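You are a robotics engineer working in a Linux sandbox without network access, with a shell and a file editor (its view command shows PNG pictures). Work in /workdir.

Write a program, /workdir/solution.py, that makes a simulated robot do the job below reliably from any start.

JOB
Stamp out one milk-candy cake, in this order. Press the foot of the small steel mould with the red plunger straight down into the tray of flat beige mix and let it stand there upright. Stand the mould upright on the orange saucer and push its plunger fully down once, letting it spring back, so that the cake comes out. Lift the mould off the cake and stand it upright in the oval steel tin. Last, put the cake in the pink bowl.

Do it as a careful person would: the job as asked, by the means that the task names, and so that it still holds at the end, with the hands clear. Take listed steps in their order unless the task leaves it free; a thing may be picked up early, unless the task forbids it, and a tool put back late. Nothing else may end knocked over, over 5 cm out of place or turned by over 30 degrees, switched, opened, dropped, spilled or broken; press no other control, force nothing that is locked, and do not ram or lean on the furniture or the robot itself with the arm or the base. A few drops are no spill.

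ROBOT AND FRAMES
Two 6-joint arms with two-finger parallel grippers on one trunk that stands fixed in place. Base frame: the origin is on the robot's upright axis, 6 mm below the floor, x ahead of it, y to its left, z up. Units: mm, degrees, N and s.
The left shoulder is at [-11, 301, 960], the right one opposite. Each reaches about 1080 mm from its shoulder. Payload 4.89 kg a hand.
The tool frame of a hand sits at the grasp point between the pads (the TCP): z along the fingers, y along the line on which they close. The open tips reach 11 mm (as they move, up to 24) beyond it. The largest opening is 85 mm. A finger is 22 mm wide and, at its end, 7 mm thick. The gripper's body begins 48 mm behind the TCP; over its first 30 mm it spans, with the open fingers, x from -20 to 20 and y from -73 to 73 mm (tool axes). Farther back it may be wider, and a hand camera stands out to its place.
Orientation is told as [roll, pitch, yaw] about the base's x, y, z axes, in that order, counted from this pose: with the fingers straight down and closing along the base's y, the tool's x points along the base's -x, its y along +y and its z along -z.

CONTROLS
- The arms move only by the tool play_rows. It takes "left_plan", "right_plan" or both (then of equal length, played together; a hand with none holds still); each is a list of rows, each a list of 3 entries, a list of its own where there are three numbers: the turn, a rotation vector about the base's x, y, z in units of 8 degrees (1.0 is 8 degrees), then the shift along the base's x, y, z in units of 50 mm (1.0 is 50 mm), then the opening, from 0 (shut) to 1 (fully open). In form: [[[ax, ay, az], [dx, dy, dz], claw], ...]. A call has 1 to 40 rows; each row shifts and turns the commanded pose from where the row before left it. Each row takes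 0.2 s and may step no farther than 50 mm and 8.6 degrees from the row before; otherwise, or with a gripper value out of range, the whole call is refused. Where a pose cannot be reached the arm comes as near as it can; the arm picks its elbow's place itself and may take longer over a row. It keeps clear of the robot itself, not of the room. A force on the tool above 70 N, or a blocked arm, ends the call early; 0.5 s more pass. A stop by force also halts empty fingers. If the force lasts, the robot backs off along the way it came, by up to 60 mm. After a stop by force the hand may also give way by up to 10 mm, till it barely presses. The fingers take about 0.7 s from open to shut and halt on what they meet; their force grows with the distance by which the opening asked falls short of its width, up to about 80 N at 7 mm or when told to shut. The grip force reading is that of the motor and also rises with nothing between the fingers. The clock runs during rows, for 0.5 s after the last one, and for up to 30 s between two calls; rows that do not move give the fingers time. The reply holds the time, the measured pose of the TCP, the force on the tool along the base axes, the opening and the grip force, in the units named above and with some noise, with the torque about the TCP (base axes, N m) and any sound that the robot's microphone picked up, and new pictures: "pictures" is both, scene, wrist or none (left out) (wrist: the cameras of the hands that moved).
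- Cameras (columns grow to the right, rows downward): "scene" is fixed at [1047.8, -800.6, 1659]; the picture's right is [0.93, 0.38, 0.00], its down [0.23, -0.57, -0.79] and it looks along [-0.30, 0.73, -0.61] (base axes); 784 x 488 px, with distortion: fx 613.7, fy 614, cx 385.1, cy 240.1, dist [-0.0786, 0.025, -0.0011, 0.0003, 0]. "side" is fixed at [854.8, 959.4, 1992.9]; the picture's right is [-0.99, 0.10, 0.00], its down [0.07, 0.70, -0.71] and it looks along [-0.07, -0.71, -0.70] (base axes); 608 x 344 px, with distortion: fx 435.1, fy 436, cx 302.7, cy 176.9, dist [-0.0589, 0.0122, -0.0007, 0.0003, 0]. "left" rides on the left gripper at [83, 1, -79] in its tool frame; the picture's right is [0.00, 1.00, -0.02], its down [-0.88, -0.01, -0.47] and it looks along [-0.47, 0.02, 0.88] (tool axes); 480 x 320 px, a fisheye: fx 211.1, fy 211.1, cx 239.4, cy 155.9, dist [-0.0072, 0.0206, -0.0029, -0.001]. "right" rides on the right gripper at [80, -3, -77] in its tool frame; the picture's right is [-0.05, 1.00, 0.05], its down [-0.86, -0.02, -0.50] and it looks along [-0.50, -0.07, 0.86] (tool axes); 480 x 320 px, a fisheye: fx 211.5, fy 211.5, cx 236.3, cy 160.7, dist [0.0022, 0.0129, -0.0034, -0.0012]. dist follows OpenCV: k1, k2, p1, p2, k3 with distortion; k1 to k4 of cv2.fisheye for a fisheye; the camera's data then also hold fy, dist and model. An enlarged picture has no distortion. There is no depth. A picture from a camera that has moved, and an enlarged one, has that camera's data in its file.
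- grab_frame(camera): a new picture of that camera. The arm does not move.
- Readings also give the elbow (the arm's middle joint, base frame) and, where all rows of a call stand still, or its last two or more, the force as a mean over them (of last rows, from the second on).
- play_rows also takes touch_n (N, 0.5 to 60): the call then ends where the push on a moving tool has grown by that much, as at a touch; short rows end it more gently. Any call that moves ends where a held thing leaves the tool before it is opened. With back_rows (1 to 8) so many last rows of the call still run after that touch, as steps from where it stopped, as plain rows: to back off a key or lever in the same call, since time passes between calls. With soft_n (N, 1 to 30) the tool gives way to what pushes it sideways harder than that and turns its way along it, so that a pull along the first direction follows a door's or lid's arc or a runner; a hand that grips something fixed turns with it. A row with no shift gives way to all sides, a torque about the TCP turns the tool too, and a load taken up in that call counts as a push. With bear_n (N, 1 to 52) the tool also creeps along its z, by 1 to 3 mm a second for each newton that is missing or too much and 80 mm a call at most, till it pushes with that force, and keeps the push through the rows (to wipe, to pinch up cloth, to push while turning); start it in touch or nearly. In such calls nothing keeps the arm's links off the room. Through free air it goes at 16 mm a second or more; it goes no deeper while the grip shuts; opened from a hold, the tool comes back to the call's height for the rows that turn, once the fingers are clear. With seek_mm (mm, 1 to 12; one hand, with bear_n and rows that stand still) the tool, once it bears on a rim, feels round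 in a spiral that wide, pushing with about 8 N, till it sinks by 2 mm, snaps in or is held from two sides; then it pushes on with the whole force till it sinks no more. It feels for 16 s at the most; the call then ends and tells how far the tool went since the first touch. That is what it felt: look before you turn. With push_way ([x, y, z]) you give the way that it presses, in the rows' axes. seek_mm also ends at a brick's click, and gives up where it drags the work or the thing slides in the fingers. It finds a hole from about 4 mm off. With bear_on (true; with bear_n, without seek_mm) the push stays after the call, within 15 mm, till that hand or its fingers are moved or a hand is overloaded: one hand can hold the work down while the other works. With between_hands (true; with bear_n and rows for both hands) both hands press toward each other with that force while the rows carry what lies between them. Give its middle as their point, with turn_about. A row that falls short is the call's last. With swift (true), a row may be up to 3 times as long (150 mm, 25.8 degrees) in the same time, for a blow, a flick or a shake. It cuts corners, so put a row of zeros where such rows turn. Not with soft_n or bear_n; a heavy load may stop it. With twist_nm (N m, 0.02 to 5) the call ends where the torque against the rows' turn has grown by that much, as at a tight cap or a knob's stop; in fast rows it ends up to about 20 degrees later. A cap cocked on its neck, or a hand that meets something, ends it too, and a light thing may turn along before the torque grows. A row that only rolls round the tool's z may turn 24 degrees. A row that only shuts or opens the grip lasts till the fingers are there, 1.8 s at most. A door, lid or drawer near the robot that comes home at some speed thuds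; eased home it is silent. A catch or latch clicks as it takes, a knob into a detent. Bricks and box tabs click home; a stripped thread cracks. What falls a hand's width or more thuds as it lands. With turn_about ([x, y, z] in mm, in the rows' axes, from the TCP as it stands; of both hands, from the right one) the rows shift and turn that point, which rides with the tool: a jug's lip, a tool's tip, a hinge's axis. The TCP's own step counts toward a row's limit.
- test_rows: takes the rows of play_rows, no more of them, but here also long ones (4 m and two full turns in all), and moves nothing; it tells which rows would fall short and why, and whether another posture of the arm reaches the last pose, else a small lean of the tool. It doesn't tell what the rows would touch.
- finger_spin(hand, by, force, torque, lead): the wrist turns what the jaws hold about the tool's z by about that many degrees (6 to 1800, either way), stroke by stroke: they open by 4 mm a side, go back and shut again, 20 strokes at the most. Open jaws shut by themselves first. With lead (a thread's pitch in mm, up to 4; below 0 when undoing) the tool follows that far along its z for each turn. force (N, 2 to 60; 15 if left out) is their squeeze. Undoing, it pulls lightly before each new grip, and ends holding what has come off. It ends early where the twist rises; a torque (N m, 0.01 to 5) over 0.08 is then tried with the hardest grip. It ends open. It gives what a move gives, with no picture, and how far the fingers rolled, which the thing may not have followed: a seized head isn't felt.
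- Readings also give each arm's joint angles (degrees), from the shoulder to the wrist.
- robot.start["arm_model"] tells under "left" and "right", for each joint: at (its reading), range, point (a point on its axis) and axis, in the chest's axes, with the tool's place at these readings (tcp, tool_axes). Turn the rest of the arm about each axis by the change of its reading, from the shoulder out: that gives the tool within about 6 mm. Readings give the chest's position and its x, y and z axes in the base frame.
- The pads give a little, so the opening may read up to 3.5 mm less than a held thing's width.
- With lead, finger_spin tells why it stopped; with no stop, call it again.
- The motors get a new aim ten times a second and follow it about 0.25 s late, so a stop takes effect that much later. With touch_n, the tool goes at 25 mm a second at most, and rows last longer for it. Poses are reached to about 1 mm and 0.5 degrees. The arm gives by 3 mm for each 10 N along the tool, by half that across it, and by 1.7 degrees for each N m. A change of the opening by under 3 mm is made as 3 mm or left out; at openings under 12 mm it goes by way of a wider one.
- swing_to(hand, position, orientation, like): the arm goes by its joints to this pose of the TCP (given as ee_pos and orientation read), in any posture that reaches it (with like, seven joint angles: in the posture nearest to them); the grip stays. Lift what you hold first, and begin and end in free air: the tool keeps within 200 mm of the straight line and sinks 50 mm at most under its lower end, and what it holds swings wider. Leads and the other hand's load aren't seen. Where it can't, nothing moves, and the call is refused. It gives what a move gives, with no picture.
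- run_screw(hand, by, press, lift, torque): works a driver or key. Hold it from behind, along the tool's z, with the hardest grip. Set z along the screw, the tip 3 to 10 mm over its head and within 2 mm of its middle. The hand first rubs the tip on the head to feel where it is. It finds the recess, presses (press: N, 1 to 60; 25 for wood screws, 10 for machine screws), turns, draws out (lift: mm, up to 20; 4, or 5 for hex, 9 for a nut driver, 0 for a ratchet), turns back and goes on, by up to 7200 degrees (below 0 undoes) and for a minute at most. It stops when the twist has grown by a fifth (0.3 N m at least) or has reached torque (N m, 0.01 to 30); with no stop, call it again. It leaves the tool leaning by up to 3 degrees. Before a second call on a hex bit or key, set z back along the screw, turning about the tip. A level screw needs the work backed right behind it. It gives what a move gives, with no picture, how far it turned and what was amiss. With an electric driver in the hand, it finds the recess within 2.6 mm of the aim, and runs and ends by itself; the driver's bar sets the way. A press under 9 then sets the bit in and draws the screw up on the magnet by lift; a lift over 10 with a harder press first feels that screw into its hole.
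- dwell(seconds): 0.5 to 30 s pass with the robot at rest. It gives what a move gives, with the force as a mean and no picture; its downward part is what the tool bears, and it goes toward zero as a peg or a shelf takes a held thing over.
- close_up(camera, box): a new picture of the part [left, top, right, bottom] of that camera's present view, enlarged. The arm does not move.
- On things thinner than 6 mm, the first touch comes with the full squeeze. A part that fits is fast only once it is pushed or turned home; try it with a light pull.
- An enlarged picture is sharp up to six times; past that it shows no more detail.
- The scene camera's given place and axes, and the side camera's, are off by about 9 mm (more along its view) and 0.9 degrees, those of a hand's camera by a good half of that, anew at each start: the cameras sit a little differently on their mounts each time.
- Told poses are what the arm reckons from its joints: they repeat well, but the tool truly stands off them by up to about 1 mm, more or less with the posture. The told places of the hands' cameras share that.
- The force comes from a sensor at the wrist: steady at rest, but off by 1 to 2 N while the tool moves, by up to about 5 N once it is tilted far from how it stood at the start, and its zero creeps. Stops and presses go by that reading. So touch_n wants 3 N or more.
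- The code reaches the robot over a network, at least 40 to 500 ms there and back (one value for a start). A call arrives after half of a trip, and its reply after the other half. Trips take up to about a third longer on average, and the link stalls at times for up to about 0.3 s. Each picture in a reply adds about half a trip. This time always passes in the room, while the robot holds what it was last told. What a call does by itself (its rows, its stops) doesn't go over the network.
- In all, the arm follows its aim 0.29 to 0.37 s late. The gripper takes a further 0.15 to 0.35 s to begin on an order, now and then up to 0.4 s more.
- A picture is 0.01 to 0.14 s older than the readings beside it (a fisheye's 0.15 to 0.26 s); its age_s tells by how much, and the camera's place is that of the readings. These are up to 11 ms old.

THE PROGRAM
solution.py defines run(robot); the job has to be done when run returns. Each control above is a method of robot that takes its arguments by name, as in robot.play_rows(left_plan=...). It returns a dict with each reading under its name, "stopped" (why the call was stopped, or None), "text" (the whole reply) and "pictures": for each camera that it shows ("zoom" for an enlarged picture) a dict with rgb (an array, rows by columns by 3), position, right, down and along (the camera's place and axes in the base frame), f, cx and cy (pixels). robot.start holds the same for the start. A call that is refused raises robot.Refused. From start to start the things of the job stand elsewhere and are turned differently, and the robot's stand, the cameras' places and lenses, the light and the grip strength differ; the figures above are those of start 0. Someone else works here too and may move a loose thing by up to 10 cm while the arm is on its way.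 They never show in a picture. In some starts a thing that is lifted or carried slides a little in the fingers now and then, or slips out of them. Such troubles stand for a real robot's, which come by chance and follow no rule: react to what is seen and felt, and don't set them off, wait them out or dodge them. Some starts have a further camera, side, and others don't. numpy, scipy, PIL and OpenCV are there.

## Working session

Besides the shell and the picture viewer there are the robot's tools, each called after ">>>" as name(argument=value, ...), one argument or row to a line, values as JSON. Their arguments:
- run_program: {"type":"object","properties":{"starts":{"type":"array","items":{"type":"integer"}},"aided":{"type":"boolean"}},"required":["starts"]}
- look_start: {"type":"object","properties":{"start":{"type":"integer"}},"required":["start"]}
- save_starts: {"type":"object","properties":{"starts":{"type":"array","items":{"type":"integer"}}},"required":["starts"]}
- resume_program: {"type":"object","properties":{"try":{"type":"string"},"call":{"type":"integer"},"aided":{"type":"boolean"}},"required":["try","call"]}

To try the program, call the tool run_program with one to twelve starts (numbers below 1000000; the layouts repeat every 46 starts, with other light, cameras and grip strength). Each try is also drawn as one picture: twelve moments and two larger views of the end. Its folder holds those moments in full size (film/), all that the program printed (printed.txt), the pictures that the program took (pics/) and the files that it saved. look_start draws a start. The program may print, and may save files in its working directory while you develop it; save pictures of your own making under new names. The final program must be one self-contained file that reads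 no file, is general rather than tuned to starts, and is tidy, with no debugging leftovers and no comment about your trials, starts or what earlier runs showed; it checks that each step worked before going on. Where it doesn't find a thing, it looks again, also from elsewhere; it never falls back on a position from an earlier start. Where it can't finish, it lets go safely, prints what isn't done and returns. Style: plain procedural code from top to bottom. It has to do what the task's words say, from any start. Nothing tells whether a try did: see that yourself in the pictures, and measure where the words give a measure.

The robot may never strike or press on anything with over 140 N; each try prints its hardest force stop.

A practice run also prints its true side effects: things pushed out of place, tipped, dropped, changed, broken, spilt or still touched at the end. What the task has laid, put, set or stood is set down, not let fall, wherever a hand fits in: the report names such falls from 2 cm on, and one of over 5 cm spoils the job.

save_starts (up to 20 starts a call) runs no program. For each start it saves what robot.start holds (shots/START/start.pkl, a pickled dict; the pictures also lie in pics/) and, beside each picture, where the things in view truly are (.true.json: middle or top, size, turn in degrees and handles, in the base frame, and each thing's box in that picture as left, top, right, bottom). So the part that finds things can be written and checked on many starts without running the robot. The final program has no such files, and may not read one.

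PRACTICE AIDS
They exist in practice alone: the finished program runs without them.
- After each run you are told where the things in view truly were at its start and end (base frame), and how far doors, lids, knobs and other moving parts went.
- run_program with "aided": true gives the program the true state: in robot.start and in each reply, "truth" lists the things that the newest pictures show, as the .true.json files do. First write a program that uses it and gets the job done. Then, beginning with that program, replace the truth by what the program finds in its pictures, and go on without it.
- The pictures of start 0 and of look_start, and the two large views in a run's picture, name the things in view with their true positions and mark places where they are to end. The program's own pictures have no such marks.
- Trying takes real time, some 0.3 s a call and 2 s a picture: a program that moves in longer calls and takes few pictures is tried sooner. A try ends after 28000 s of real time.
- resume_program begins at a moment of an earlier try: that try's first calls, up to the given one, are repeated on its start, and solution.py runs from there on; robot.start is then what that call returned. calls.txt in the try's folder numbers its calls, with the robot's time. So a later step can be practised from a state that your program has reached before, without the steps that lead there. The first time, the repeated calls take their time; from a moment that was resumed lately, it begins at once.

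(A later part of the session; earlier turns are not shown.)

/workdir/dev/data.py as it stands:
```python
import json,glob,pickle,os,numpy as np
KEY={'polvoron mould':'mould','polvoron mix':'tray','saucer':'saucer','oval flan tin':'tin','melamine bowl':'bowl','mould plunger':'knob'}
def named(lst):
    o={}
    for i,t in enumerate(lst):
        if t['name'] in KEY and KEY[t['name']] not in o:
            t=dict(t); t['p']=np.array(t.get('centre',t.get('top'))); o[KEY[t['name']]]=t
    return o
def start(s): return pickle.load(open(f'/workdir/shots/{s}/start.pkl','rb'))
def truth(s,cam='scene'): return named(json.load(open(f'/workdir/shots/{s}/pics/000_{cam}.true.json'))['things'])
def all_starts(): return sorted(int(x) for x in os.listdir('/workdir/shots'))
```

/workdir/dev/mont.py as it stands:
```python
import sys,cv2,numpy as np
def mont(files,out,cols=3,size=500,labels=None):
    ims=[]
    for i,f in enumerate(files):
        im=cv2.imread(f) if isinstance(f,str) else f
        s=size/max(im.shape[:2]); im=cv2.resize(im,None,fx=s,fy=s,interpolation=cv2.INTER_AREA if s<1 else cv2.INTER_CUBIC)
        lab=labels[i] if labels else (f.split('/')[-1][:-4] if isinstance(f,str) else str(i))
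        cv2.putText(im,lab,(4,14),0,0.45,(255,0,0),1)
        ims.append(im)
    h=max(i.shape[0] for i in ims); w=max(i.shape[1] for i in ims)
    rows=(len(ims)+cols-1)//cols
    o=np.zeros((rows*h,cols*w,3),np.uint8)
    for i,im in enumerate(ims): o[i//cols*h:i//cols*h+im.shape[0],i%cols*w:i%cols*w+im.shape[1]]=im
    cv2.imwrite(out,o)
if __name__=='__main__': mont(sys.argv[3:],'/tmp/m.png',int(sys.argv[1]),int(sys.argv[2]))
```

```bash
cd /workdir && cat src/e_find.py
```

```text
# ---------------------------------------------------------------- finding things

def placed(cam, camera):
    """The picture with its camera's place corrected."""
    if camera in world.camera_error:
        return dict(cam, position=cam['position'] + hand_pose(camera).axes @ world.camera_error[camera])
    return cam


def picture(camera):
    """A new balanced picture. An empty hand first checks its camera's place against its pads."""
    wide = balanced(world.robot.grab_frame(camera=camera)['pictures'][camera])
    if camera in HANDS and camera not in world.camera_error and world.opening[camera] == LOOK_OPENING:
        pads = world.robot.close_up(camera=camera, box=[140, 170, 340, 290])['pictures']['zoom']
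        now = hand_pose(camera)
        error = camera_error(balanced(pads, wide['white']), now.tcp, now.axes, world.reading[camera + '_gripper_width'])
        if error is not None:
            world.camera_error[camera] = error
    return placed(wide, camera)


def enlarged(camera, wide, place, radius):
    """An enlarged picture of the surroundings of a place that the wide picture shows."""
    half = max(20.0, radius * wide['f'] / np.linalg.norm(place - wide['position']))
    size = wide['rgb'].shape[1::-1]
    pixel = np.clip(project(wide, place), 0, size)
    box = [int(value) for value in np.r_[np.maximum(pixel - half, 0), np.minimum(pixel + half, size)]]
    return placed(balanced(world.robot.close_up(camera=camera, box=box)['pictures']['zoom'], wide['white']), camera)


def vessel_under(place):
    """The name of the vessel that has this place within its rim, or None."""
    for name in VESSELS.keys() & world.things.keys():
        thing = world.things[name]
        offset = (place - thing.place) @ np.array([level(thing.yaw), level(thing.yaw + 90)]).T
        if np.linalg.norm(offset / VESSELS[name].axes, np.inf if name == 'tray' else 2) < 0.9 * world.scale:
            return name
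    return None


def floor_under(place):
    """The place on the counter or on a vessel's floor that lies straight below."""
    vessel = vessel_under(place)
    return above_counter(place, VESSELS[vessel].floor * world.scale if vessel else 0.0)


def see_knob(hand, near):
    """The knob's place by its direction and apparent size, and the enlarged picture of it; or None."""
    wide = picture(hand)
    for guess in knob_candidates(wide, near, 170, near[2] - world.counter + KNOB_HEIGHT * world.scale)[:2]:
        close = enlarged(hand, wide, guess, 55)
        found = knob_outline(close, guess)
        if found:
            middle, half_axes = found
            return close['position'] + (middle - close['position']) * KNOB_RADIUS * world.scale / half_axes[1], close
    return None


def see_mould(hand, near):
    """The mould as the hand sees it, if it stands upright with its plunger up."""
    found = see_knob(hand, near)
    if found is None:
        return None
    knob, close = found
    foot = floor_under(knob)
    if abs(knob[2] - foot[2] - KNOB_HEIGHT * world.scale) > 3 + 0.03 * np.linalg.norm(knob - close['position']):
        return None
    foot[:2] = at_height(close, knob, foot[2] + KNOB_HEIGHT * world.scale)[:2]
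    yaw, score = mould_yaw(close, foot)
    return SimpleNamespace(place=foot, yaw=yaw, score=score, knob=knob)


def see_cake(hand, near):
    """The cake as the hand sees it, if it lies flat."""
    wide = picture(hand)
    rough = match_shape(wide, 'cake', near, 130, 1.2, sizes=(0.96, 1.02))
    if rough.score < LEAST_MATCH:
        return None
    close = enlarged(hand, wide, rough.place + UP * CAKE_HEIGHT * world.scale, 60)
    cake = match_shape(close, 'cake', rough.place, 10, 0.6)
    return cake if cake.score > LEAST_CAKE_MATCH else None


def see_vessel(hand, name, near):
    """A vessel as the hand sees it. Past a held cake only the far half of its rim counts."""
    wide, facing = picture(hand), hand_pose(hand).heading if world.held == 'cake' else None
    rough = match_shape(wide, name, near, 130, 2.5, facing=facing)
    return match_shape(wide, name, rough.place, 6, 1.2, facing=facing) if rough.score > LEAST_MATCH else None


def look(hand, name, near):
    """Look for a thing near a place with the hand as it stands. Returns whether it was seen."""
    if name == 'mould':
        thing = see_mould(hand, near)
    elif name == 'cake':
        thing = see_cake(hand, near)
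    else:
        thing = see_vessel(hand, name, near)
    if thing:
        world.things[name] = thing
    return thing is not None


def overviews():
    """Wide pictures of the counter: from the fixed cameras, then from a hand at several places."""
    for hand in set(HANDS) - world.parked - {world.holder}:
        park(hand)
    for camera in ('scene', 'side'):
        if camera in world.robot.start['pictures']:
            yield picture(camera)
    for heading in (0, 30, 60, -30, -60):
        view = viewpoint(above_counter(720 * level(heading), 0.0), SURVEY_Z)
        if view:
            travel(view)
            yield picture(view.hand)


def rough_places(name):
    """Places where a thing may be: where it was last seen, then what the overviews show."""
    if name in world.things:
        yield world.things[name].place
    middle, within = (world.things['bowl'].place, 850) if 'bowl' in world.things else WHOLE_COUNTER
    for cam in overviews():
        if name == 'mould':
            yield from map(floor_under, knob_candidates(cam, middle, within, KNOB_HEIGHT * world.scale)[:2])
        else:
            match = match_shape(cam, name, middle, within, 2.0 if name == 'cake' else 3.0)
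            if match.score > LEAST_MATCH:
                yield match.place


def find(name):
    """Find a thing wherever it is, looking at each likely place from two sides."""
    for place in rough_places(name):
        view = None
        for _ in range(2):
            view = viewpoint(place, world.counter + TRAVEL_HEIGHT if world.holder else SURVEY_Z, view)
            if view:
                travel(view)
                if look(view.hand, name, place):
                    return
    raise Stuck(f'the {name} is not to be seen where and as it should be')


def unmoved(hand, name, tolerance):
    """Look at a thing again. Returns whether it is seen within tolerance of where it was."""
    before = world.things[name].place
    if look(hand, name, before):
        return apart(world.things[name].place, before) < tolerance
    rise(hand)
    find(name)
    return False


def rise(hand):
    """Lift the hand to the height at which it travels."""
    now = hand_pose(hand)
    lack = world.counter + TRAVEL_HEIGHT - now.tcp[2]
    if lack > 3:
        glide(moved(now, UP * lack) if world.holder == hand else drawn_back(now, -lack / now.axes[2, 2]), 15.0)


def gauge_counter_roughly():
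    """Get the counter's height from the bowl's apparent size: both go with the scale of the workplace."""
    for cam in overviews():
        bowl = match_shape(cam, 'bowl', *WHOLE_COUNTER, 3.0, np.arange(0.76, 1.3, 0.02))
        if bowl.score > LEAST_MATCH:
            rim = above_counter(bowl.place, VESSELS['bowl'].rim * world.scale)
            scale_per_depth = bowl.size * world.scale / (cam['position'][2] - rim[2])
            rim_height = COUNTER_HEIGHT + VESSELS['bowl'].rim
            world.scale = scale_per_depth * cam['position'][2] / (1 + scale_per_depth * rim_height)
            world.counter = COUNTER_HEIGHT * world.scale
            bowl.place = above_counter(at_height(cam, rim, rim_height * world.scale), 0.0)
            world.things['bowl'] = bowl
            return
    raise Stuck('the bowl is not to be seen')


def gauge_counter():
    """Measure the scale and the counter's height on the knob, seen from two places close to it."""
    for place in rough_places('mould'):
        view = viewpoint(place + UP * KNOB_HEIGHT * world.scale, SURVEY_Z)
        if view is None:
            continue
        travel(view)
        found = see_knob(view.hand, place)
        if found is None or abs(found[0][2] - world.counter - KNOB_HEIGHT * world.scale) > 60:
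            continue
        place = found[0] - UP * KNOB_HEIGHT * world.scale
        view, sights = station(view, found[0], place[2] + TRAVEL_HEIGHT + 20), []
        for aside in (-55, 55, 0):
            travel(moved(view, aside * view.axes[:, 1]))
            found = see_knob(view.hand, place)
            if found:
                sights.append((found[1]['position'], found[0] - found[1]['position']))
            if len(sights) == 2:
                (first, first_line), (second, second_line) = sights
                stretch = np.linalg.lstsq(np.array([first_line, -second_line]).T, second - first, rcond=None)[0]
                knob = first + stretch[0] * first_line
                if np.abs(stretch - 1).max() < 0.15 and np.linalg.norm(second + stretch[1] * second_line - knob) < 2:
                    world.scale *= stretch.mean()
                    world.counter = knob[2] - KNOB_HEIGHT * world.scale
                    if look(view.hand, 'mould', above_counter(knob, 0.0)):
                        return
                sights.pop(0)
    raise Stuck('the mould is not to be seen')


def survey():
    """Find the counter and everything that the job needs."""
    for hand in HANDS:
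        world.opening[hand] = LOOK_OPENING
        park(hand)
    gauge_counter_roughly()
    for name in ('saucer', 'tray', 'tin'):
        place = next(rough_places(name), None)
        if place is None:
            raise Stuck(f'the {name} is not to be seen')
        world.things[name] = SimpleNamespace(place=place, yaw=0.0)
    vessels, world.things = world.things, {}
    gauge_counter()
    for name in sorted(vessels, key=lambda name: vessels[name].place[1] * -np.sign(world.things['mould'].place[1])):
        world.things[name] = vessels[name]
        find(name)
```

```bash
cd /workdir && cat src/f_job.py; cat dev/wrap.py
```

```text
# ---------------------------------------------------------------- the job

def required(plan, what):
    if plan is None:
        raise Stuck(f'no arm can {what}')
    return plan


def let_go(hand, opening):
    grip(hand, opening)
    world.holder = world.held = None


def holds_something(hand):
    """Whether the fingers are kept from the opening that was asked of them."""
    return (world.reading[hand + '_gripper_width'] > max(world.opening[hand] + 0.5, 5.0)
            and world.reading[hand + '_gripper_force'] > 1.0)


def approach_station(grasp):
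    """The pose at travel height from which the fingers come straight to the stem."""
    return drawn_back(grasp, (grasp.tcp[2] - world.counter - TRAVEL_HEIGHT) / grasp.axes[2, 2])


def pick_mould(vessel):
    """Take the mould by its stem, with the hand that best brings it to the vessel, and lift it."""
    for _ in range(TRIES):
        grasp = required(plan_mould_grasp(vessel), 'take hold of the mould')
        yaw = world.things['mould'].yaw
        travel(approach_station(grasp))
        if not unmoved(grasp.hand, 'mould', 4) or abs(wrap(world.things['mould'].yaw - yaw, 180)) > 5:
            continue
        world.opening[grasp.hand] = STEM_OPENING
        glide(drawn_back(stem_pose(grasp, world.things['mould'].place), 65), 25.0)
        if unmoved(grasp.hand, 'mould', 5):
            break
        rise(grasp.hand)
    else:
        raise Stuck('the mould does not stay in one place')
    grasp = stem_pose(grasp, world.things['mould'].place)
    glide(grasp, touch_n=6)
    width, _ = grip(grasp.hand, 0.0)
    if abs(width / (STEM_WIDTH * world.scale) - 1) > 0.25:
        raise Mishap(f'the fingers closed to {width:.0f} mm, not on the stem')
    world.holder, world.held, world.grasp = grasp.hand, 'mould', grasp
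    world.knob_in_hand = knob_in_hand(grasp.hand)
    glide(moved(grasp, UP * 30), 5.0)
    rise(grasp.hand)
    return grasp.hand


def knob_in_hand(hand):
    """Where the held mould's knob is, in tool axes."""
    now = hand_pose(hand)
    guess = drawn_back(now, -STEM_CROSSING).tcp + UP * ((KNOB_HEIGHT - FOOT_HEIGHT) * world.scale - 17.5)
    cam = picture(hand)
    found = knob_outline(cam, guess)
    if found is None or not holds_something(hand):
        raise Mishap('the mould is not in the fingers')
    middle, half_axes = found
    return (cam['position'] + (middle - cam['position']) * KNOB_RADIUS * world.scale / half_axes[1] - now.tcp) @ now.axes


def bare_spot(hand):
    """A free place on the counter that both arms reach."""
    things = [(world.things[name].place, extent(name)[0]) for name in VESSELS]
    corners = np.concatenate([place + outline((50, 50), 0, count=12)[0] for place, _ in things])
    hull = cv2.convexHull(corners[:, :2].astype(np.float32))
    middle = above_counter(corners.mean(0), 0.0)
    options = []
    for x, y in product(range(-400, 401, 10), repeat=2):
        spot = middle + (x, y, 0)
        farther = max(apart(spot, base) for base in world.base.values())
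        room = min(apart(spot, place) - radius for place, radius in things)
        if farther < 1000 and room > 45 and cv2.pointPolygonTest(hull, tuple(spot[:2]), True) > 30:
            options.append((max(0, farther - 850) / 100 + max(0, 80 - room) / 30, spot))
    for _ in range(3):
        view = required(viewpoint(required(cheapest(options), f'hand the {world.held} over'), SURVEY_Z), 'look at the counter')
        travel(view)
        cam = picture(hand)
        options = [(cost + clutter(cam, spot), spot) for cost, spot in options]
        spot = cheapest(options)
        if spot is not None and clutter(cam, spot) < 1:
            return spot
    raise Stuck(f'there is no free place to hand the {world.held} over')


def set_mould(hand, vessel, force):
    """Stand the held mould on the vessel, or on the counter if only the other arm reaches the vessel."""
    for _ in range(TRIES):
        now = hand_pose(hand)
        tilt = 5.0 * round(now.tilt / 5)
        foot = world.things[vessel].place if vessel else bare_spot(hand)
        goal = cheapest(settings(hand, tilt, posture(now).swing, foot, vessel))
        if goal is None and vessel:
            vessel, force = None, 4
            continue
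        travel(station(required(goal, 'set the mould down'), foot, world.counter + TRAVEL_HEIGHT))
        if vessel is None or unmoved(hand, vessel, 6):
            break
    else:
        raise Stuck(f'the {vessel} does not stay in one place')
    goal = stem_pose(goal, world.things[vessel].place if vessel else foot)
    travel(lifted(goal, TRAVEL_HEIGHT))
    glide(moved(goal, UP * 75), 20.0)
    slide = goal.axes @ (knob_in_hand(hand) - world.knob_in_hand)
    print('slide', slide.round(1))
    glide(moved(goal, UP * (8 - slide[2])), touch_n=5)
    if not feel_down(hand, 25, force):
        raise Mishap('the mould met nothing to stand on')
    print('touch at', (hand_pose(hand).tcp - goal.tcp).round(1), world.reading[hand + '_force'])
    if vessel == 'tray':
        press(hand)
    let_go(hand, STEM_OPENING)
    world.things['mould'].place = floor_under(drawn_back(goal, -STEM_CROSSING).tcp)
    glide(drawn_back(hand_pose(hand), 15), 5.0)
    rise(hand)
    for name in (vessel, 'mould') if vessel else ('mould',):
        unmoved(hand, name, 10)


def recover(mishap):
    """Get the hand clear after a step went wrong. What is still held stays in the fingers; what fell is looked for."""
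    print('Trying again, because', mishap)
    lost = world.held if world.holder and not holds_something(world.holder) else None
    if lost:
        world.things[lost].place = floor_under(hand_pose(world.holder).tcp)
        world.holder = world.held = None
    for hand in set(HANDS) - world.parked:
        if world.holder != hand:
            grip(hand, max(STEM_OPENING, world.opening[hand]))
        rise(hand)
    for name in {'cake': ('bowl', 'cake'), 'mould': ('mould',)}.get(lost, ()):
        find(name)


def stand_mould(vessel, force):
    """Press the mould straight down on the vessel's floor, and leave it standing there upright."""
    for _ in range(TRIES):
        try:
            set_mould(world.holder or pick_mould(vessel), vessel, force)
            if vessel_under(world.things['mould'].place) == vessel:
                return
        except Mishap as mishap:
            recover(mishap)
    raise Stuck(f'the mould does not come to stand on the {vessel}')


def push_to_stop(push):
    """From 10 mm above the knob, push down until the hand sinks no more, and come back. Returns whether it went all the way."""
    hand, stroke, step = push.hand, PLUNGER_TRAVEL * world.scale, (np.zeros(3), -2.0 * UP)
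    count, depths = int((6 + stroke) / 2), []
    stopped, bottomed = play(hand, [step] * count), False
    while not (stopped or bottomed) and world.reading[hand + '_force'][2] < 58 and max(depths, default=0) < stroke + 8:
        stopped, count = play(hand, [step]), count + 1
        depths.append(push.tcp[2] - hand_pose(hand).tcp[2])
        bottomed = len(depths) > 2 and depths[-1] - depths[-3] < 0.55 and depths[-1] > stroke - 4
    print('plunger', stopped, np.round(depths, 1), round(stroke, 1), world.reading[hand + '_force'])
    play(hand, [(np.zeros(3), 2.0 * UP)] * count)
    return bottomed


def push_plunger():
    """Push the plunger down to its stop once, with the shut fingers, and see that it springs back."""
    for _ in range(TRIES):
        if vessel_under(world.things['mould'].place) != 'saucer':
            stand_mould('saucer', 4)
        push = required(plan_push(), 'push the plunger')
        view = moved(drawn_back(push, 70), -UP * 20)
        travel(view)
        if unmoved(push.hand, 'mould', 2):
            break
    else:
        raise Stuck('the mould does not stay in one place')
    grip(push.hand, 0.0)
    glide(moved(push, UP * 10), 15.0)
    bottomed = push_to_stop(push)
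    world.opening[push.hand] = STEM_OPENING
    glide(view, 15.0)
    unmoved(push.hand, 'mould', 5)
    if not bottomed:
        raise Stuck('the plunger did not go down to its stop')
    mould = world.things['mould']
    world.things['cake'] = SimpleNamespace(place=mould.place.copy(), yaw=mould.yaw, size=1.0)


def pinch(hand, width):
    """Close on the cake in small steps until the fingers just hold it. Returns its width."""
    asked = width + 1.0
    while asked > width - 6:
        reading, force = grip(hand, asked)
        print('pinch', round(width, 1), round(asked, 1), reading, force)
        if force > 2.0 and reading > asked + 0.6:
            return reading
        asked = reading - 1.2 if force > 0.8 else asked - 0.8
        grip(hand, reading + 7)
    raise Mishap('the fingers did not meet the cake')


def pick_cake():
    """Take the cake lightly between the finger tips, and lift it."""
    for _ in range(TRIES):
        grasp = required(plan_cake_grasp(), 'take hold of the cake')
        hand, width = grasp.hand, cake_width(grasp.heading)
        world.opening[hand] = LOOK_OPENING
        travel(station(grasp, world.things['cake'].place, world.counter + TRAVEL_HEIGHT))
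        if not unmoved(hand, 'cake', 5) or abs(cake_width(grasp.heading) - width) > 3:
            continue
        world.opening[hand] = width + 14
        glide(moved(cake_pose(grasp, world.things['cake'].place, width), UP * 35), 25.0)
        if unmoved(hand, 'cake', 6):
            break
        rise(hand)
    else:
        raise Stuck('the cake does not stay in one place')
    width = cake_width(grasp.heading)
    grasp = cake_pose(grasp, world.things['cake'].place, width)
    glide(moved(grasp, UP * 20), 5.0)
    if not feel_down(hand, 32, 3):
        raise Mishap('the finger tips met nothing beside the cake')
    print('floor', (hand_pose(hand).tcp - grasp.tcp).round(1), world.reading[hand + '_force'])
    grasp = moved(grasp, UP * (hand_pose(hand).tcp[2] + 3.0 - grasp.tcp[2]))
    glide(grasp)
    pinch(hand, width)
    world.holder, world.held, world.grasp = hand, 'cake', grasp
    glide(moved(grasp, UP * 25), 5.0)
    rise(hand)
    return hand


def hand_cake_over(hand, width):
    """Lay the held cake where the other hand can take it: back on the saucer, or else on the counter."""
    spot, now = world.things['saucer'].place, hand_pose(hand)
    if max(apart(spot, base) for base in world.base.values()) > 950:
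        spot = bare_spot(hand)
    goals = [cake_pose(swung(hand, spot, swing, tilt), spot, width)
             for swing, tilt in product(SWINGS, world.grasp.tilt + np.array([0.0, 8.0, 16.0]))]
    options = [(effort(goal, ('saucer',)) + detour(goal) + goal.tilt / 4, goal) for goal in goals if same_side(goal, now)]
    goal = required(cheapest(options), 'hand the cake over')
    travel(lifted(goal, TRAVEL_HEIGHT))
    glide(moved(goal, UP * 10), touch_n=4)
    feel_down(hand, 10, 3)
    return spot


def lower_cake(hand, width):
    """Bring the held cake down into the bowl, with an eye on the bowl all the way. Returns the place under it."""
    for _ in range(TRIES):
        rise(hand)
        goal, bowl = plan_release(hand, world.grasp.tilt, width), world.things['bowl'].place
        if goal is None:
            return hand_cake_over(hand, width)
        travel(station(goal, bowl, world.counter + TRAVEL_HEIGHT))
        if not unmoved(hand, 'bowl', 6):
            continue
        glide(lifted(goal, OVER_BOWL_HEIGHT), 20.0)
        if not unmoved(hand, 'bowl', 6):
            continue
        goal = within_reach(moved(goal, world.things['bowl'].place - bowl))
        print('release', hand, world.grasp.tilt, goal.tilt, (goal.tcp + goal.axes @ cake_in_hand(world.grasp.tilt, width) - world.things['bowl'].place - UP * CAKE_HEIGHT * world.scale / 2).round(1))
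        glide(lifted(goal, OVER_BOWL_HEIGHT - 10), 5.0)
        if not play(hand, steps_between(hand_pose(hand), within_reach(moved(goal, UP * 10)), 4.0), touch_n=4):
            play(hand, steps_between(hand_pose(hand), goal, 1.2), touch_n=3)
        print('release at', (hand_pose(hand).tcp - goal.tcp).round(1), world.reading[hand + '_force'], bool(world.reading['stopped']))
        if not holds_something(hand):
            raise Mishap('the cake is not in the fingers')
        if unmoved(hand, 'bowl', 10) and hand_pose(hand).tcp[2] < goal.tcp[2] + 12:
            return world.things['bowl'].place
    raise Stuck('the hand does not get down into the bowl')


def set_cake(hand):
    """Lay the held cake down, draw the hand back, and see where it lies."""
    width = world.reading[hand + '_gripper_width']
    spot = world.things['cake'].place = lower_cake(hand, width)
    let_go(hand, width + 8)
    glide(lifted(hand_pose(hand), OVER_BOWL_HEIGHT), 10.0)
    world.opening[hand] = LOOK_OPENING
    travel(station(hand_pose(hand), spot, world.counter + TRAVEL_HEIGHT))
    for name in ('bowl', 'cake') if vessel_under(spot) == 'bowl' else ('cake',):
        unmoved(hand, name, 10)


def put_cake_in_bowl():
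    for _ in range(TRIES):
        try:
            set_cake(world.holder or pick_cake())
        except Mishap as mishap:
            recover(mishap)
        if not world.holder and vessel_under(world.things['cake'].place) == 'bowl':
            return
    raise Stuck('the cake does not get into the bowl')


def clear_hands():
    """Put what is still held back where it was taken, and take the hands away from the counter."""
    for hand in set(HANDS) - world.parked:
        if world.holder == hand:
            rise(hand)
            travel(lifted(world.grasp, TRAVEL_HEIGHT))
            glide(moved(world.grasp, UP * 45), touch_n=5)
            feel_down(hand, 50, 3)
        let_go(hand, max(STEM_OPENING, min(world.reading[hand + '_gripper_width'] + 10, LOOK_OPENING)))
        rise(hand)
        park(hand)


def run(robot):
    start = robot.start
    world.robot, world.reading = robot, start
    world.base = {hand: np.add(start['chest position'], start['arm_model'][hand]['point'][0]) for hand in HANDS}
    world.opening = {hand: FULL_OPENING for hand in HANDS}
    world.gripper = gripper_points(STEM_OPENING)
    world.parked, world.camera_error, world.things = set(), {}, {}
    world.holder = world.held = None
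    world.scale = 0.95
    world.counter = COUNTER_HEIGHT * world.scale
    to_do = ['pressing the mould into the mix', 'standing it on the saucer', 'pushing its plunger',
             'standing it in the tin', 'putting the cake in the bowl']
    troubles = Stuck, Mishap, robot.Refused
    try:
        survey()
        stand_mould('tray', 10)
        to_do.pop(0)
        stand_mould('saucer', 4)
        to_do.pop(0)
        push_plunger()
        to_do.pop(0)
        stand_mould('tin', 4)
        to_do.pop(0)
        put_cake_in_bowl()
        print('Done: the mould stands in the tin and the cake lies in the bowl.')
    except troubles as trouble:
        print(f'Not done: {", ".join(to_do)}; {trouble}.')
    try:
        clear_hands()
    except troubles as trouble:
        print(f'The hands are not clear: {trouble}.')


# ================= development wrapper
import pickle as _pk, traceback as _tb, time as _time
np.set_printoptions(suppress=True, linewidth=200, precision=1)
_KEY = {'polvoron mould': 'mould', 'tray of polvoron mix': 'tray', 'oval flan tin': 'tin', 'melamine bowl': 'bowl', 'mould plunger': 'knob', 'saucer': 'saucer', 'polvoron cake': 'cake'}
_D = SimpleNamespace(calls=0, truth={}, looks=[], pics=[], t=0.0)
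def _truth(r):
    seen = set()
    for t in r.get('truth') or []:
        n = _KEY.get(t['name'])
        if n is None or n in seen: continue
        t = dict(t, p=np.array(t.get('centre', t.get('top')), float)); old = _D.truth.get(n)
        if n == 'saucer' and old is not None and (apart(old['p'], t['p']) > 110 or abs(old['size'][0] - t['size'][0]) > 3): continue
        seen.add(n)
        if old is not None and n not in ('knob',) and not (n == 'mould' and (world.holder or old.get('held'))) and (np.linalg.norm(old['p'] - t['p']) > 2.5 or abs(old.get('tilt', 0) - t.get('tilt', 0)) > 2):
            print(f'  !! {n} moved {old["p"]} -> {t["p"]} tilt {t.get("tilt")} calls {old["call"]}..{_D.calls}')
        t['call'] = _D.calls; t['held'] = bool(world.holder) if hasattr(world, 'holder') else False
        _D.truth[n] = t
class _Robot:
    def __init__(self, robot): self._r = robot; self.start = robot.start; self.Refused = robot.Refused
    def __getattr__(self, name):
        def call(**kw):
            r = getattr(self._r, name)(**kw); _D.calls += 1; _D.t = r.get('time', _D.t)
            if r.get('pictures'): _truth(r); _D.pics.append(_D.calls)
            if name == 'play_rows':
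                h = 'left' if 'left_plan' in kw else 'right'
                _D.log.write(f"{_D.calls} t{_D.t} {h} n{len(kw[h + '_plan'])} {r[h + '_ee_pos']} {r[h + '_orientation']} F{r[h + '_force']} w{r[h + '_gripper_width']} gf{r[h + '_gripper_force']} q{r[h + '_joint angles']} {r['stopped']} {[l for l in r['text'].splitlines() if 'sound' in l or 'short' in l or 'heard' in l]}\n")
            return r
        return call
def _traced(fn):
    def inner(*a, **k):
        print(f'[{_D.calls} t{_D.t:.0f}] {fn.__name__}', *[x for x in a if isinstance(x, (str, int))])
        return fn(*a, **k)
    return inner
for _n in ('pick_mould', 'set_mould', 'push_plunger', 'pick_cake', 'set_cake', 'find', 'bare_spot', 'hand_cake_over'):
    if _n in globals(): globals()[_n] = _traced(globals()[_n])
_look = look
def look(hand, name, near):
    n0 = len(_D.pics); ok = _look(hand, name, near); t = world.things.get(name); T = _D.truth.get(name); now = hand_pose(hand)
    o = f'   {_D.calls} look {hand[0]} {name} {ok} sw{posture(now).swing:.0f} t{now.tilt:.0f} h{now.tcp[2] - world.counter:.0f}'
    if ok:
        o += f' {t.place} yaw {t.yaw:.0f} sc {t.score:.2f} sz {getattr(t, "size", 0):.3f} d {apart(t.place, near):.1f}'
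        if hasattr(t, 'knob'): o += f' kz {t.knob[2] - t.place[2] - KNOB_HEIGHT * world.scale:.1f}'
        if T is not None: o += f' | err {(t.place - T["p"])[:2]} {t.place[2] - T["foot_top_z"][0]:.1f} yaw {wrap(t.yaw - T["yaw"], 180):.0f} tilt {T["tilt"]}'
    print(o)
    _D.looks.append(dict(hand=hand, name=name, near=near, ok=ok, pics=_D.pics[n0:], truth=dict(_D.truth), counter=world.counter, scale=world.scale,
                         things={k: SimpleNamespace(**vars(v)) for k, v in world.things.items()}, pose=now, error=world.camera_error.get(hand), holder=world.holder))
    return ok
_run = run
def run(robot):
    _D.log = open('moves.txt', 'w'); _truth(robot.start)
    try:
        _run(_Robot(robot))
    except Exception:
        print(_tb.format_exc())
    print('END calls', _D.calls, 'pics', len(_D.pics), 't', _D.t, 'scale %.3f counter %.1f' % (world.scale, world.counter), world.camera_error, 'cpu %.0f' % _time.process_time())
    _D.log.close(); _pk.dump(_D.looks, open('looks.pkl', 'wb'))
    print(' ' * 3000)
```

```bash
cd /workdir; cat dev/rec.py dev/sub.py dev/brief.sh; ls runs | tail -30; ls shots | head -50
```

```text
import sys,time; sys.path.insert(0,'/workdir/dev')
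from data import *
from mont import mont
exec(''.join(open(f).read() for f in sorted(glob.glob('/workdir/src/*.py'))))
np.set_printoptions(suppress=True,linewidth=200,precision=1)
def loadpic(run,call):
    calls=[int(l.split()[0]) for l in open(run+'/calls.txt') if 'close_up' in l or 'grab_frame' in l]
    f=sorted((x for x in glob.glob(f'{run}/pics/*.png') if '/000_' not in x),key=lambda x:int(x.split('/')[-1].split('_')[0]))[calls.index(call)][:-4]
    c=json.load(open(f+'.json')); c={k:(np.array(v) if isinstance(v,list) else v) for k,v in c.items()}
    c['rgb']=cv2.imread(f+'.png')[:,:,::-1].copy(); c['zoom']='zoom' in f; return c
def looks(pat,name):
    """yields (tag, record, wide, last zoom or None) and sets world"""
    for run in sorted(sum((glob.glob(f'/workdir/runs/{p}') for p in pat.split(',')),[])):
        if not os.path.exists(run+'/looks.pkl'): continue
        for L in pickle.load(open(run+'/looks.pkl','rb')):
            if L['name'] not in name.split(','): continue
            try: P=[loadpic(run,c) for c in L['pics']]
            except IndexError: continue
            world.base={'left':np.array([60,420,960.]),'right':np.array([60,-420,960.])}
            world.counter,world.scale,world.things=L['counter'],L['scale'],dict(L['things'])
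            w=balanced(P[0]); P=[w]+[balanced(p,w['white']) for p in P[1:]]
            if L['error'] is not None: P=[dict(p,position=p['position']+L['pose'].axes@L['error']) for p in P]
            yield f"{run.split('/')[-1].replace('start','')}:{L['pics'][0]}",L,P[0],(P[-1] if len(P)>1 else None)
def show(im,g=170): return np.ascontiguousarray(np.clip(im*g,0,255).astype(np.uint8)[:,:,::-1])
def sub(f,a,b):
    f='/workdir/src/'+f+'.py'; s=open(f).read(); assert s.count(a)==1,(f,a,s.count(a)); open(f,'w').write(s.replace(a,b))
def fn(f,name,new):
    import re
    f='/workdir/src/'+f+'.py'; s=open(f).read(); i=s.index('def '+name+'('); m=re.search(r'\n\n\n(?=def |# ---)',s[i:]); j=i+m.end() if m else len(s)
    new=new.strip('\n'); s=s[:i]+(new+'\n\n\n' if new else '')+s[j:]; open(f,'w').write(s.rstrip('\n')+'\n')
#!/bin/sh
# brief.sh RUN [starts]: only the notable lines
r=$1; shift
for d in ${@:-$(ls -d /workdir/runs/${r}_* | sed 's/.*start//' | sort -n)}; do echo "== $d"; grep -v '^ *$' /workdir/runs/${r}_start$d/printed.txt | grep -E '!!|False|Trying|Stuck|Mishap|Error|Not done|END|plunger |floor|release|hand_cake|bare_spot|not clear' | grep -v 'raise ' | cut -c1-170 | awk '/look.*False/{n++; if(n>2)next} {print} END{if(n>2)print "   failed looks:",n}'; done
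011_start23
011_start25
011_start3
011_start4
011_start5
011_start6
011_start7
012_start4
013_start1
013_start101
013_start148
013_start25
013_start3
013_start4
013_start5
013_start54
013_start6
013_start7
014_start11
014_start12
014_start13
014_start14
014_start15
014_start16
014_start18
014_start19
014_start25
014_start3
014_start6
014_start7
0
1
10
11
12
13
14
15
16
17
18
19
2
20
21
22
23
24
25
26
27
28
29
3
30
31
32
33
4
5
6
7
8
9
```

```bash
cd /workdir && cat dev/t5.py; sed -n 1,80p dev/base.py
```

```text
import sys,time; sys.path.insert(0,'/workdir/dev')
from data import *
exec(''.join(open(f).read() for f in sorted(glob.glob('/workdir/src/*.py'))))
def at(p):
    R=Rotation.from_matrix(p.axes@np.diag([-1.,1,-1])).as_euler('xyz',degrees=True)
    world.reading[p.hand+'_ee_pos']=p.tcp; world.reading[p.hand+'_orientation']=R
def use(p):
    for h in HANDS: at(swung(h,np.array([380,-SIDE[h]*540,1280.]),180,0))
    world.parked=set(HANDS)
    if p: at(p); world.parked.discard(p.hand)
def f(p):
    if p is None: return 'NONE'
    use(p); a=posture(p); return f'{p.hand[0]}{wrap(a.swing):.0f}/{p.tilt:.0f}/{a.span:.0f}'
for s in (map(int,sys.argv[1:]) if sys.argv[1:] else all_starts()):
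    t0=time.time(); d=start(s); T=truth(s); world.reading=dict(d)
    world.base={h:np.add(d['chest position'],d['arm_model'][h]['point'][0]) for h in HANDS}
    world.gripper=gripper_points(48); world.holder=world.held=None; world.counter=T['mould']['foot_top_z'][0]; world.scale=T['tin']['size'][0]/144
    world.things={n:SimpleNamespace(place=above_counter(T[n]['p'],VESSELS[n].floor*world.scale if n in VESSELS else 0),yaw=T[n]['yaw'],size=1.0) for n in('mould',*VESSELS)}
    use(None); o=f'{s:2d} '; m=world.things['mould']
    o+=''.join('.' if viewpoint(t.place,SURVEY_Z) else 'X' for t in world.things.values())+' '
    for v in ('tray','saucer','tin'):
        g=plan_mould_grasp(v); o+=f(g)+'>'
        p=g and cheapest(settings(g.hand,g.tilt,posture(g).swing,world.things[v].place,v)); o+=f(p)+' | '
        m.place=world.things[v].place.copy()
        if p: m.yaw+=p.heading-g.heading
        if v=='saucer': o+='P '+f(plan_push())+' | '; world.things['cake']=SimpleNamespace(place=m.place.copy(),yaw=m.yaw,size=1.0)
    t1=time.time(); g=plan_cake_grasp(); o+='C '+f(g)
    if g:
        w=cake_width(g.heading); p=cheapest([x for x in releases(g.hand,g.tilt,w) if (posture(x[1]).swing<180)==(posture(g).swing<180)]); o+=f' w{w/world.scale:.0f}>'+f(p)
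        if p: e=p.tcp+p.axes@cake_in_hand(g.tilt,w)-world.things['bowl'].place; o+=f' off {e@level(p.heading):.0f} fall {e[2]-6.75*world.scale:.0f}'
    print(o,f'{t1-t0:.0f}+{time.time()-t1:.0f}s',flush=True)
import numpy as np, cv2, pickle
from scipy.spatial.transform import Rotation as Rot
R0 = np.diag([-1.0, 1.0, -1.0])
S = {}
def note(r):
    S['r'] = r
    if 'truth' in r: S['truth'] = r['truth']
    return r
def pose(h):
    r = S['r']
    return np.array(r[h + '_ee_pos'], float), Rot.from_euler('xyz', r[h + '_orientation'], degrees=True).as_matrix() @ R0
def frame(heading, tilt=0.0, flip=False):
    R = Rot.from_euler('yz', [-tilt, heading], degrees=True).as_matrix() @ R0
    return R @ np.diag([-1.0, -1.0, 1.0]) if flip else R
def rows_to(p0, Ra, p1, Rb, claw, step=45.0, turn=8.0):
    rv = Rot.from_matrix(Rb @ Ra.T).as_rotvec(degrees=True)
    d = np.asarray(p1, float) - p0
    n = max(1, int(np.ceil(max(np.linalg.norm(d) / step, np.linalg.norm(rv) / turn))))
    return [[list(rv / n / 8), list(d / n / 50), claw]] * n
def move(robot, h, p, R=None, claw=None, step=45.0, **kw):
    p0, Ra = pose(h)
    if R is None: R = Ra
    if claw is not None: S[h] = claw
    rows = rows_to(p0, Ra, p, R, S.get(h, 1.0), step)
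    for i in range(0, len(rows), 40):
        r = note(robot.play_rows(**{h + '_plan': rows[i:i + 40]}, **kw))
        if r['stopped']: break
    show(h, 'move')
    return r
def grip(robot, h, w, n=3):
    S[h] = w / 85.0
    r = note(robot.play_rows(**{h + '_plan': [[[0, 0, 0], [0, 0, 0], S[h]]] * n}))
    show(h, 'grip %.1f' % w)
    return r
def show(h, tag):
    r = S['r']
    print(tag, 't', r['time'], r[h + '_ee_pos'], r[h + '_orientation'], 'F', r[h + '_force'], 'T', r[h+'_torque'], 'w', r[h + '_gripper_width'], 'gf', r[h + '_gripper_force'], r['stopped'])
def things(t):
    t = t['things'] if isinstance(t, dict) else t
    return {x['name']: x for x in t}
def project(c, P):
    P = np.atleast_2d(P) - c['position']
    x, y, z = P @ c['right'], P @ c['down'], P @ c['along']
    m = c.get('model')
    if m == 'fisheye':
        r = np.hypot(x, y) + 1e-9; th = np.arctan2(r, z); k = c['dist']
        d = th * (1 + k[0] * th**2 + k[1] * th**4 + k[2] * th**6 + k[3] * th**8)
        u, v = d * x / r, d * y / r
    else:
        u, v = x / z, y / z
        if m == 'radial':
            k1, k2, p1, p2, k3 = c['dist']; r2 = u * u + v * v; g = 1 + k1 * r2 + k2 * r2**2 + k3 * r2**3
            u, v = u * g + 2 * p1 * u * v + p2 * (r2 + 2 * u * u), v * g + p1 * (r2 + 2 * v * v) + 2 * p2 * u * v
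    return np.stack([c['cx'] + c['f'] * u, c['cy'] + c.get('fy', c['f']) * v], -1)
def zoom(robot, cam, c, P, rad):
    u = project(c, P)[0]; r = rad * c['f'] / np.linalg.norm(np.array(P) - c['position'])
    H, W = c['rgb'].shape[:2]
    box = [int(max(0, u[0] - r)), int(max(0, u[1] - r)), int(min(W, u[0] + r)), int(min(H, u[1] + r))]
    try:
        z = robot.close_up(camera=cam, box=box)
    except robot.Refused as e:
        print('refused', e); return None
    return z
SIDE = {'right': 1.0, 'left': -1.0}
def ik(h, p, R):
    s = SIDE[h]; B = np.array([60.0, -420.0 * s, 960.0]); z = R[:, 2]
    W = p - 242.0 * z - B
    phi = np.arctan2(W[1], W[0]) - s * np.arcsin(134.0 / np.hypot(W[0], W[1]))
    e = np.array([np.cos(phi), np.sin(phi), 0]); n = np.array([-e[1], e[0], 0])
    a = np.cross(z, n); a /= np.linalg.norm(a)
    V = W - 100 * a
    L = np.hypot(V @ e, V[2])
    q7 = s * np.degrees(np.arctan2(np.cross(-a, R[:, 0]) @ z, -a @ R[:, 0]))
    return np.degrees(phi), L, q7
def radial(h, p):
    return np.degrees(np.arctan2(p[1] + 420 * SIDE[h], p[0] - 60))
```

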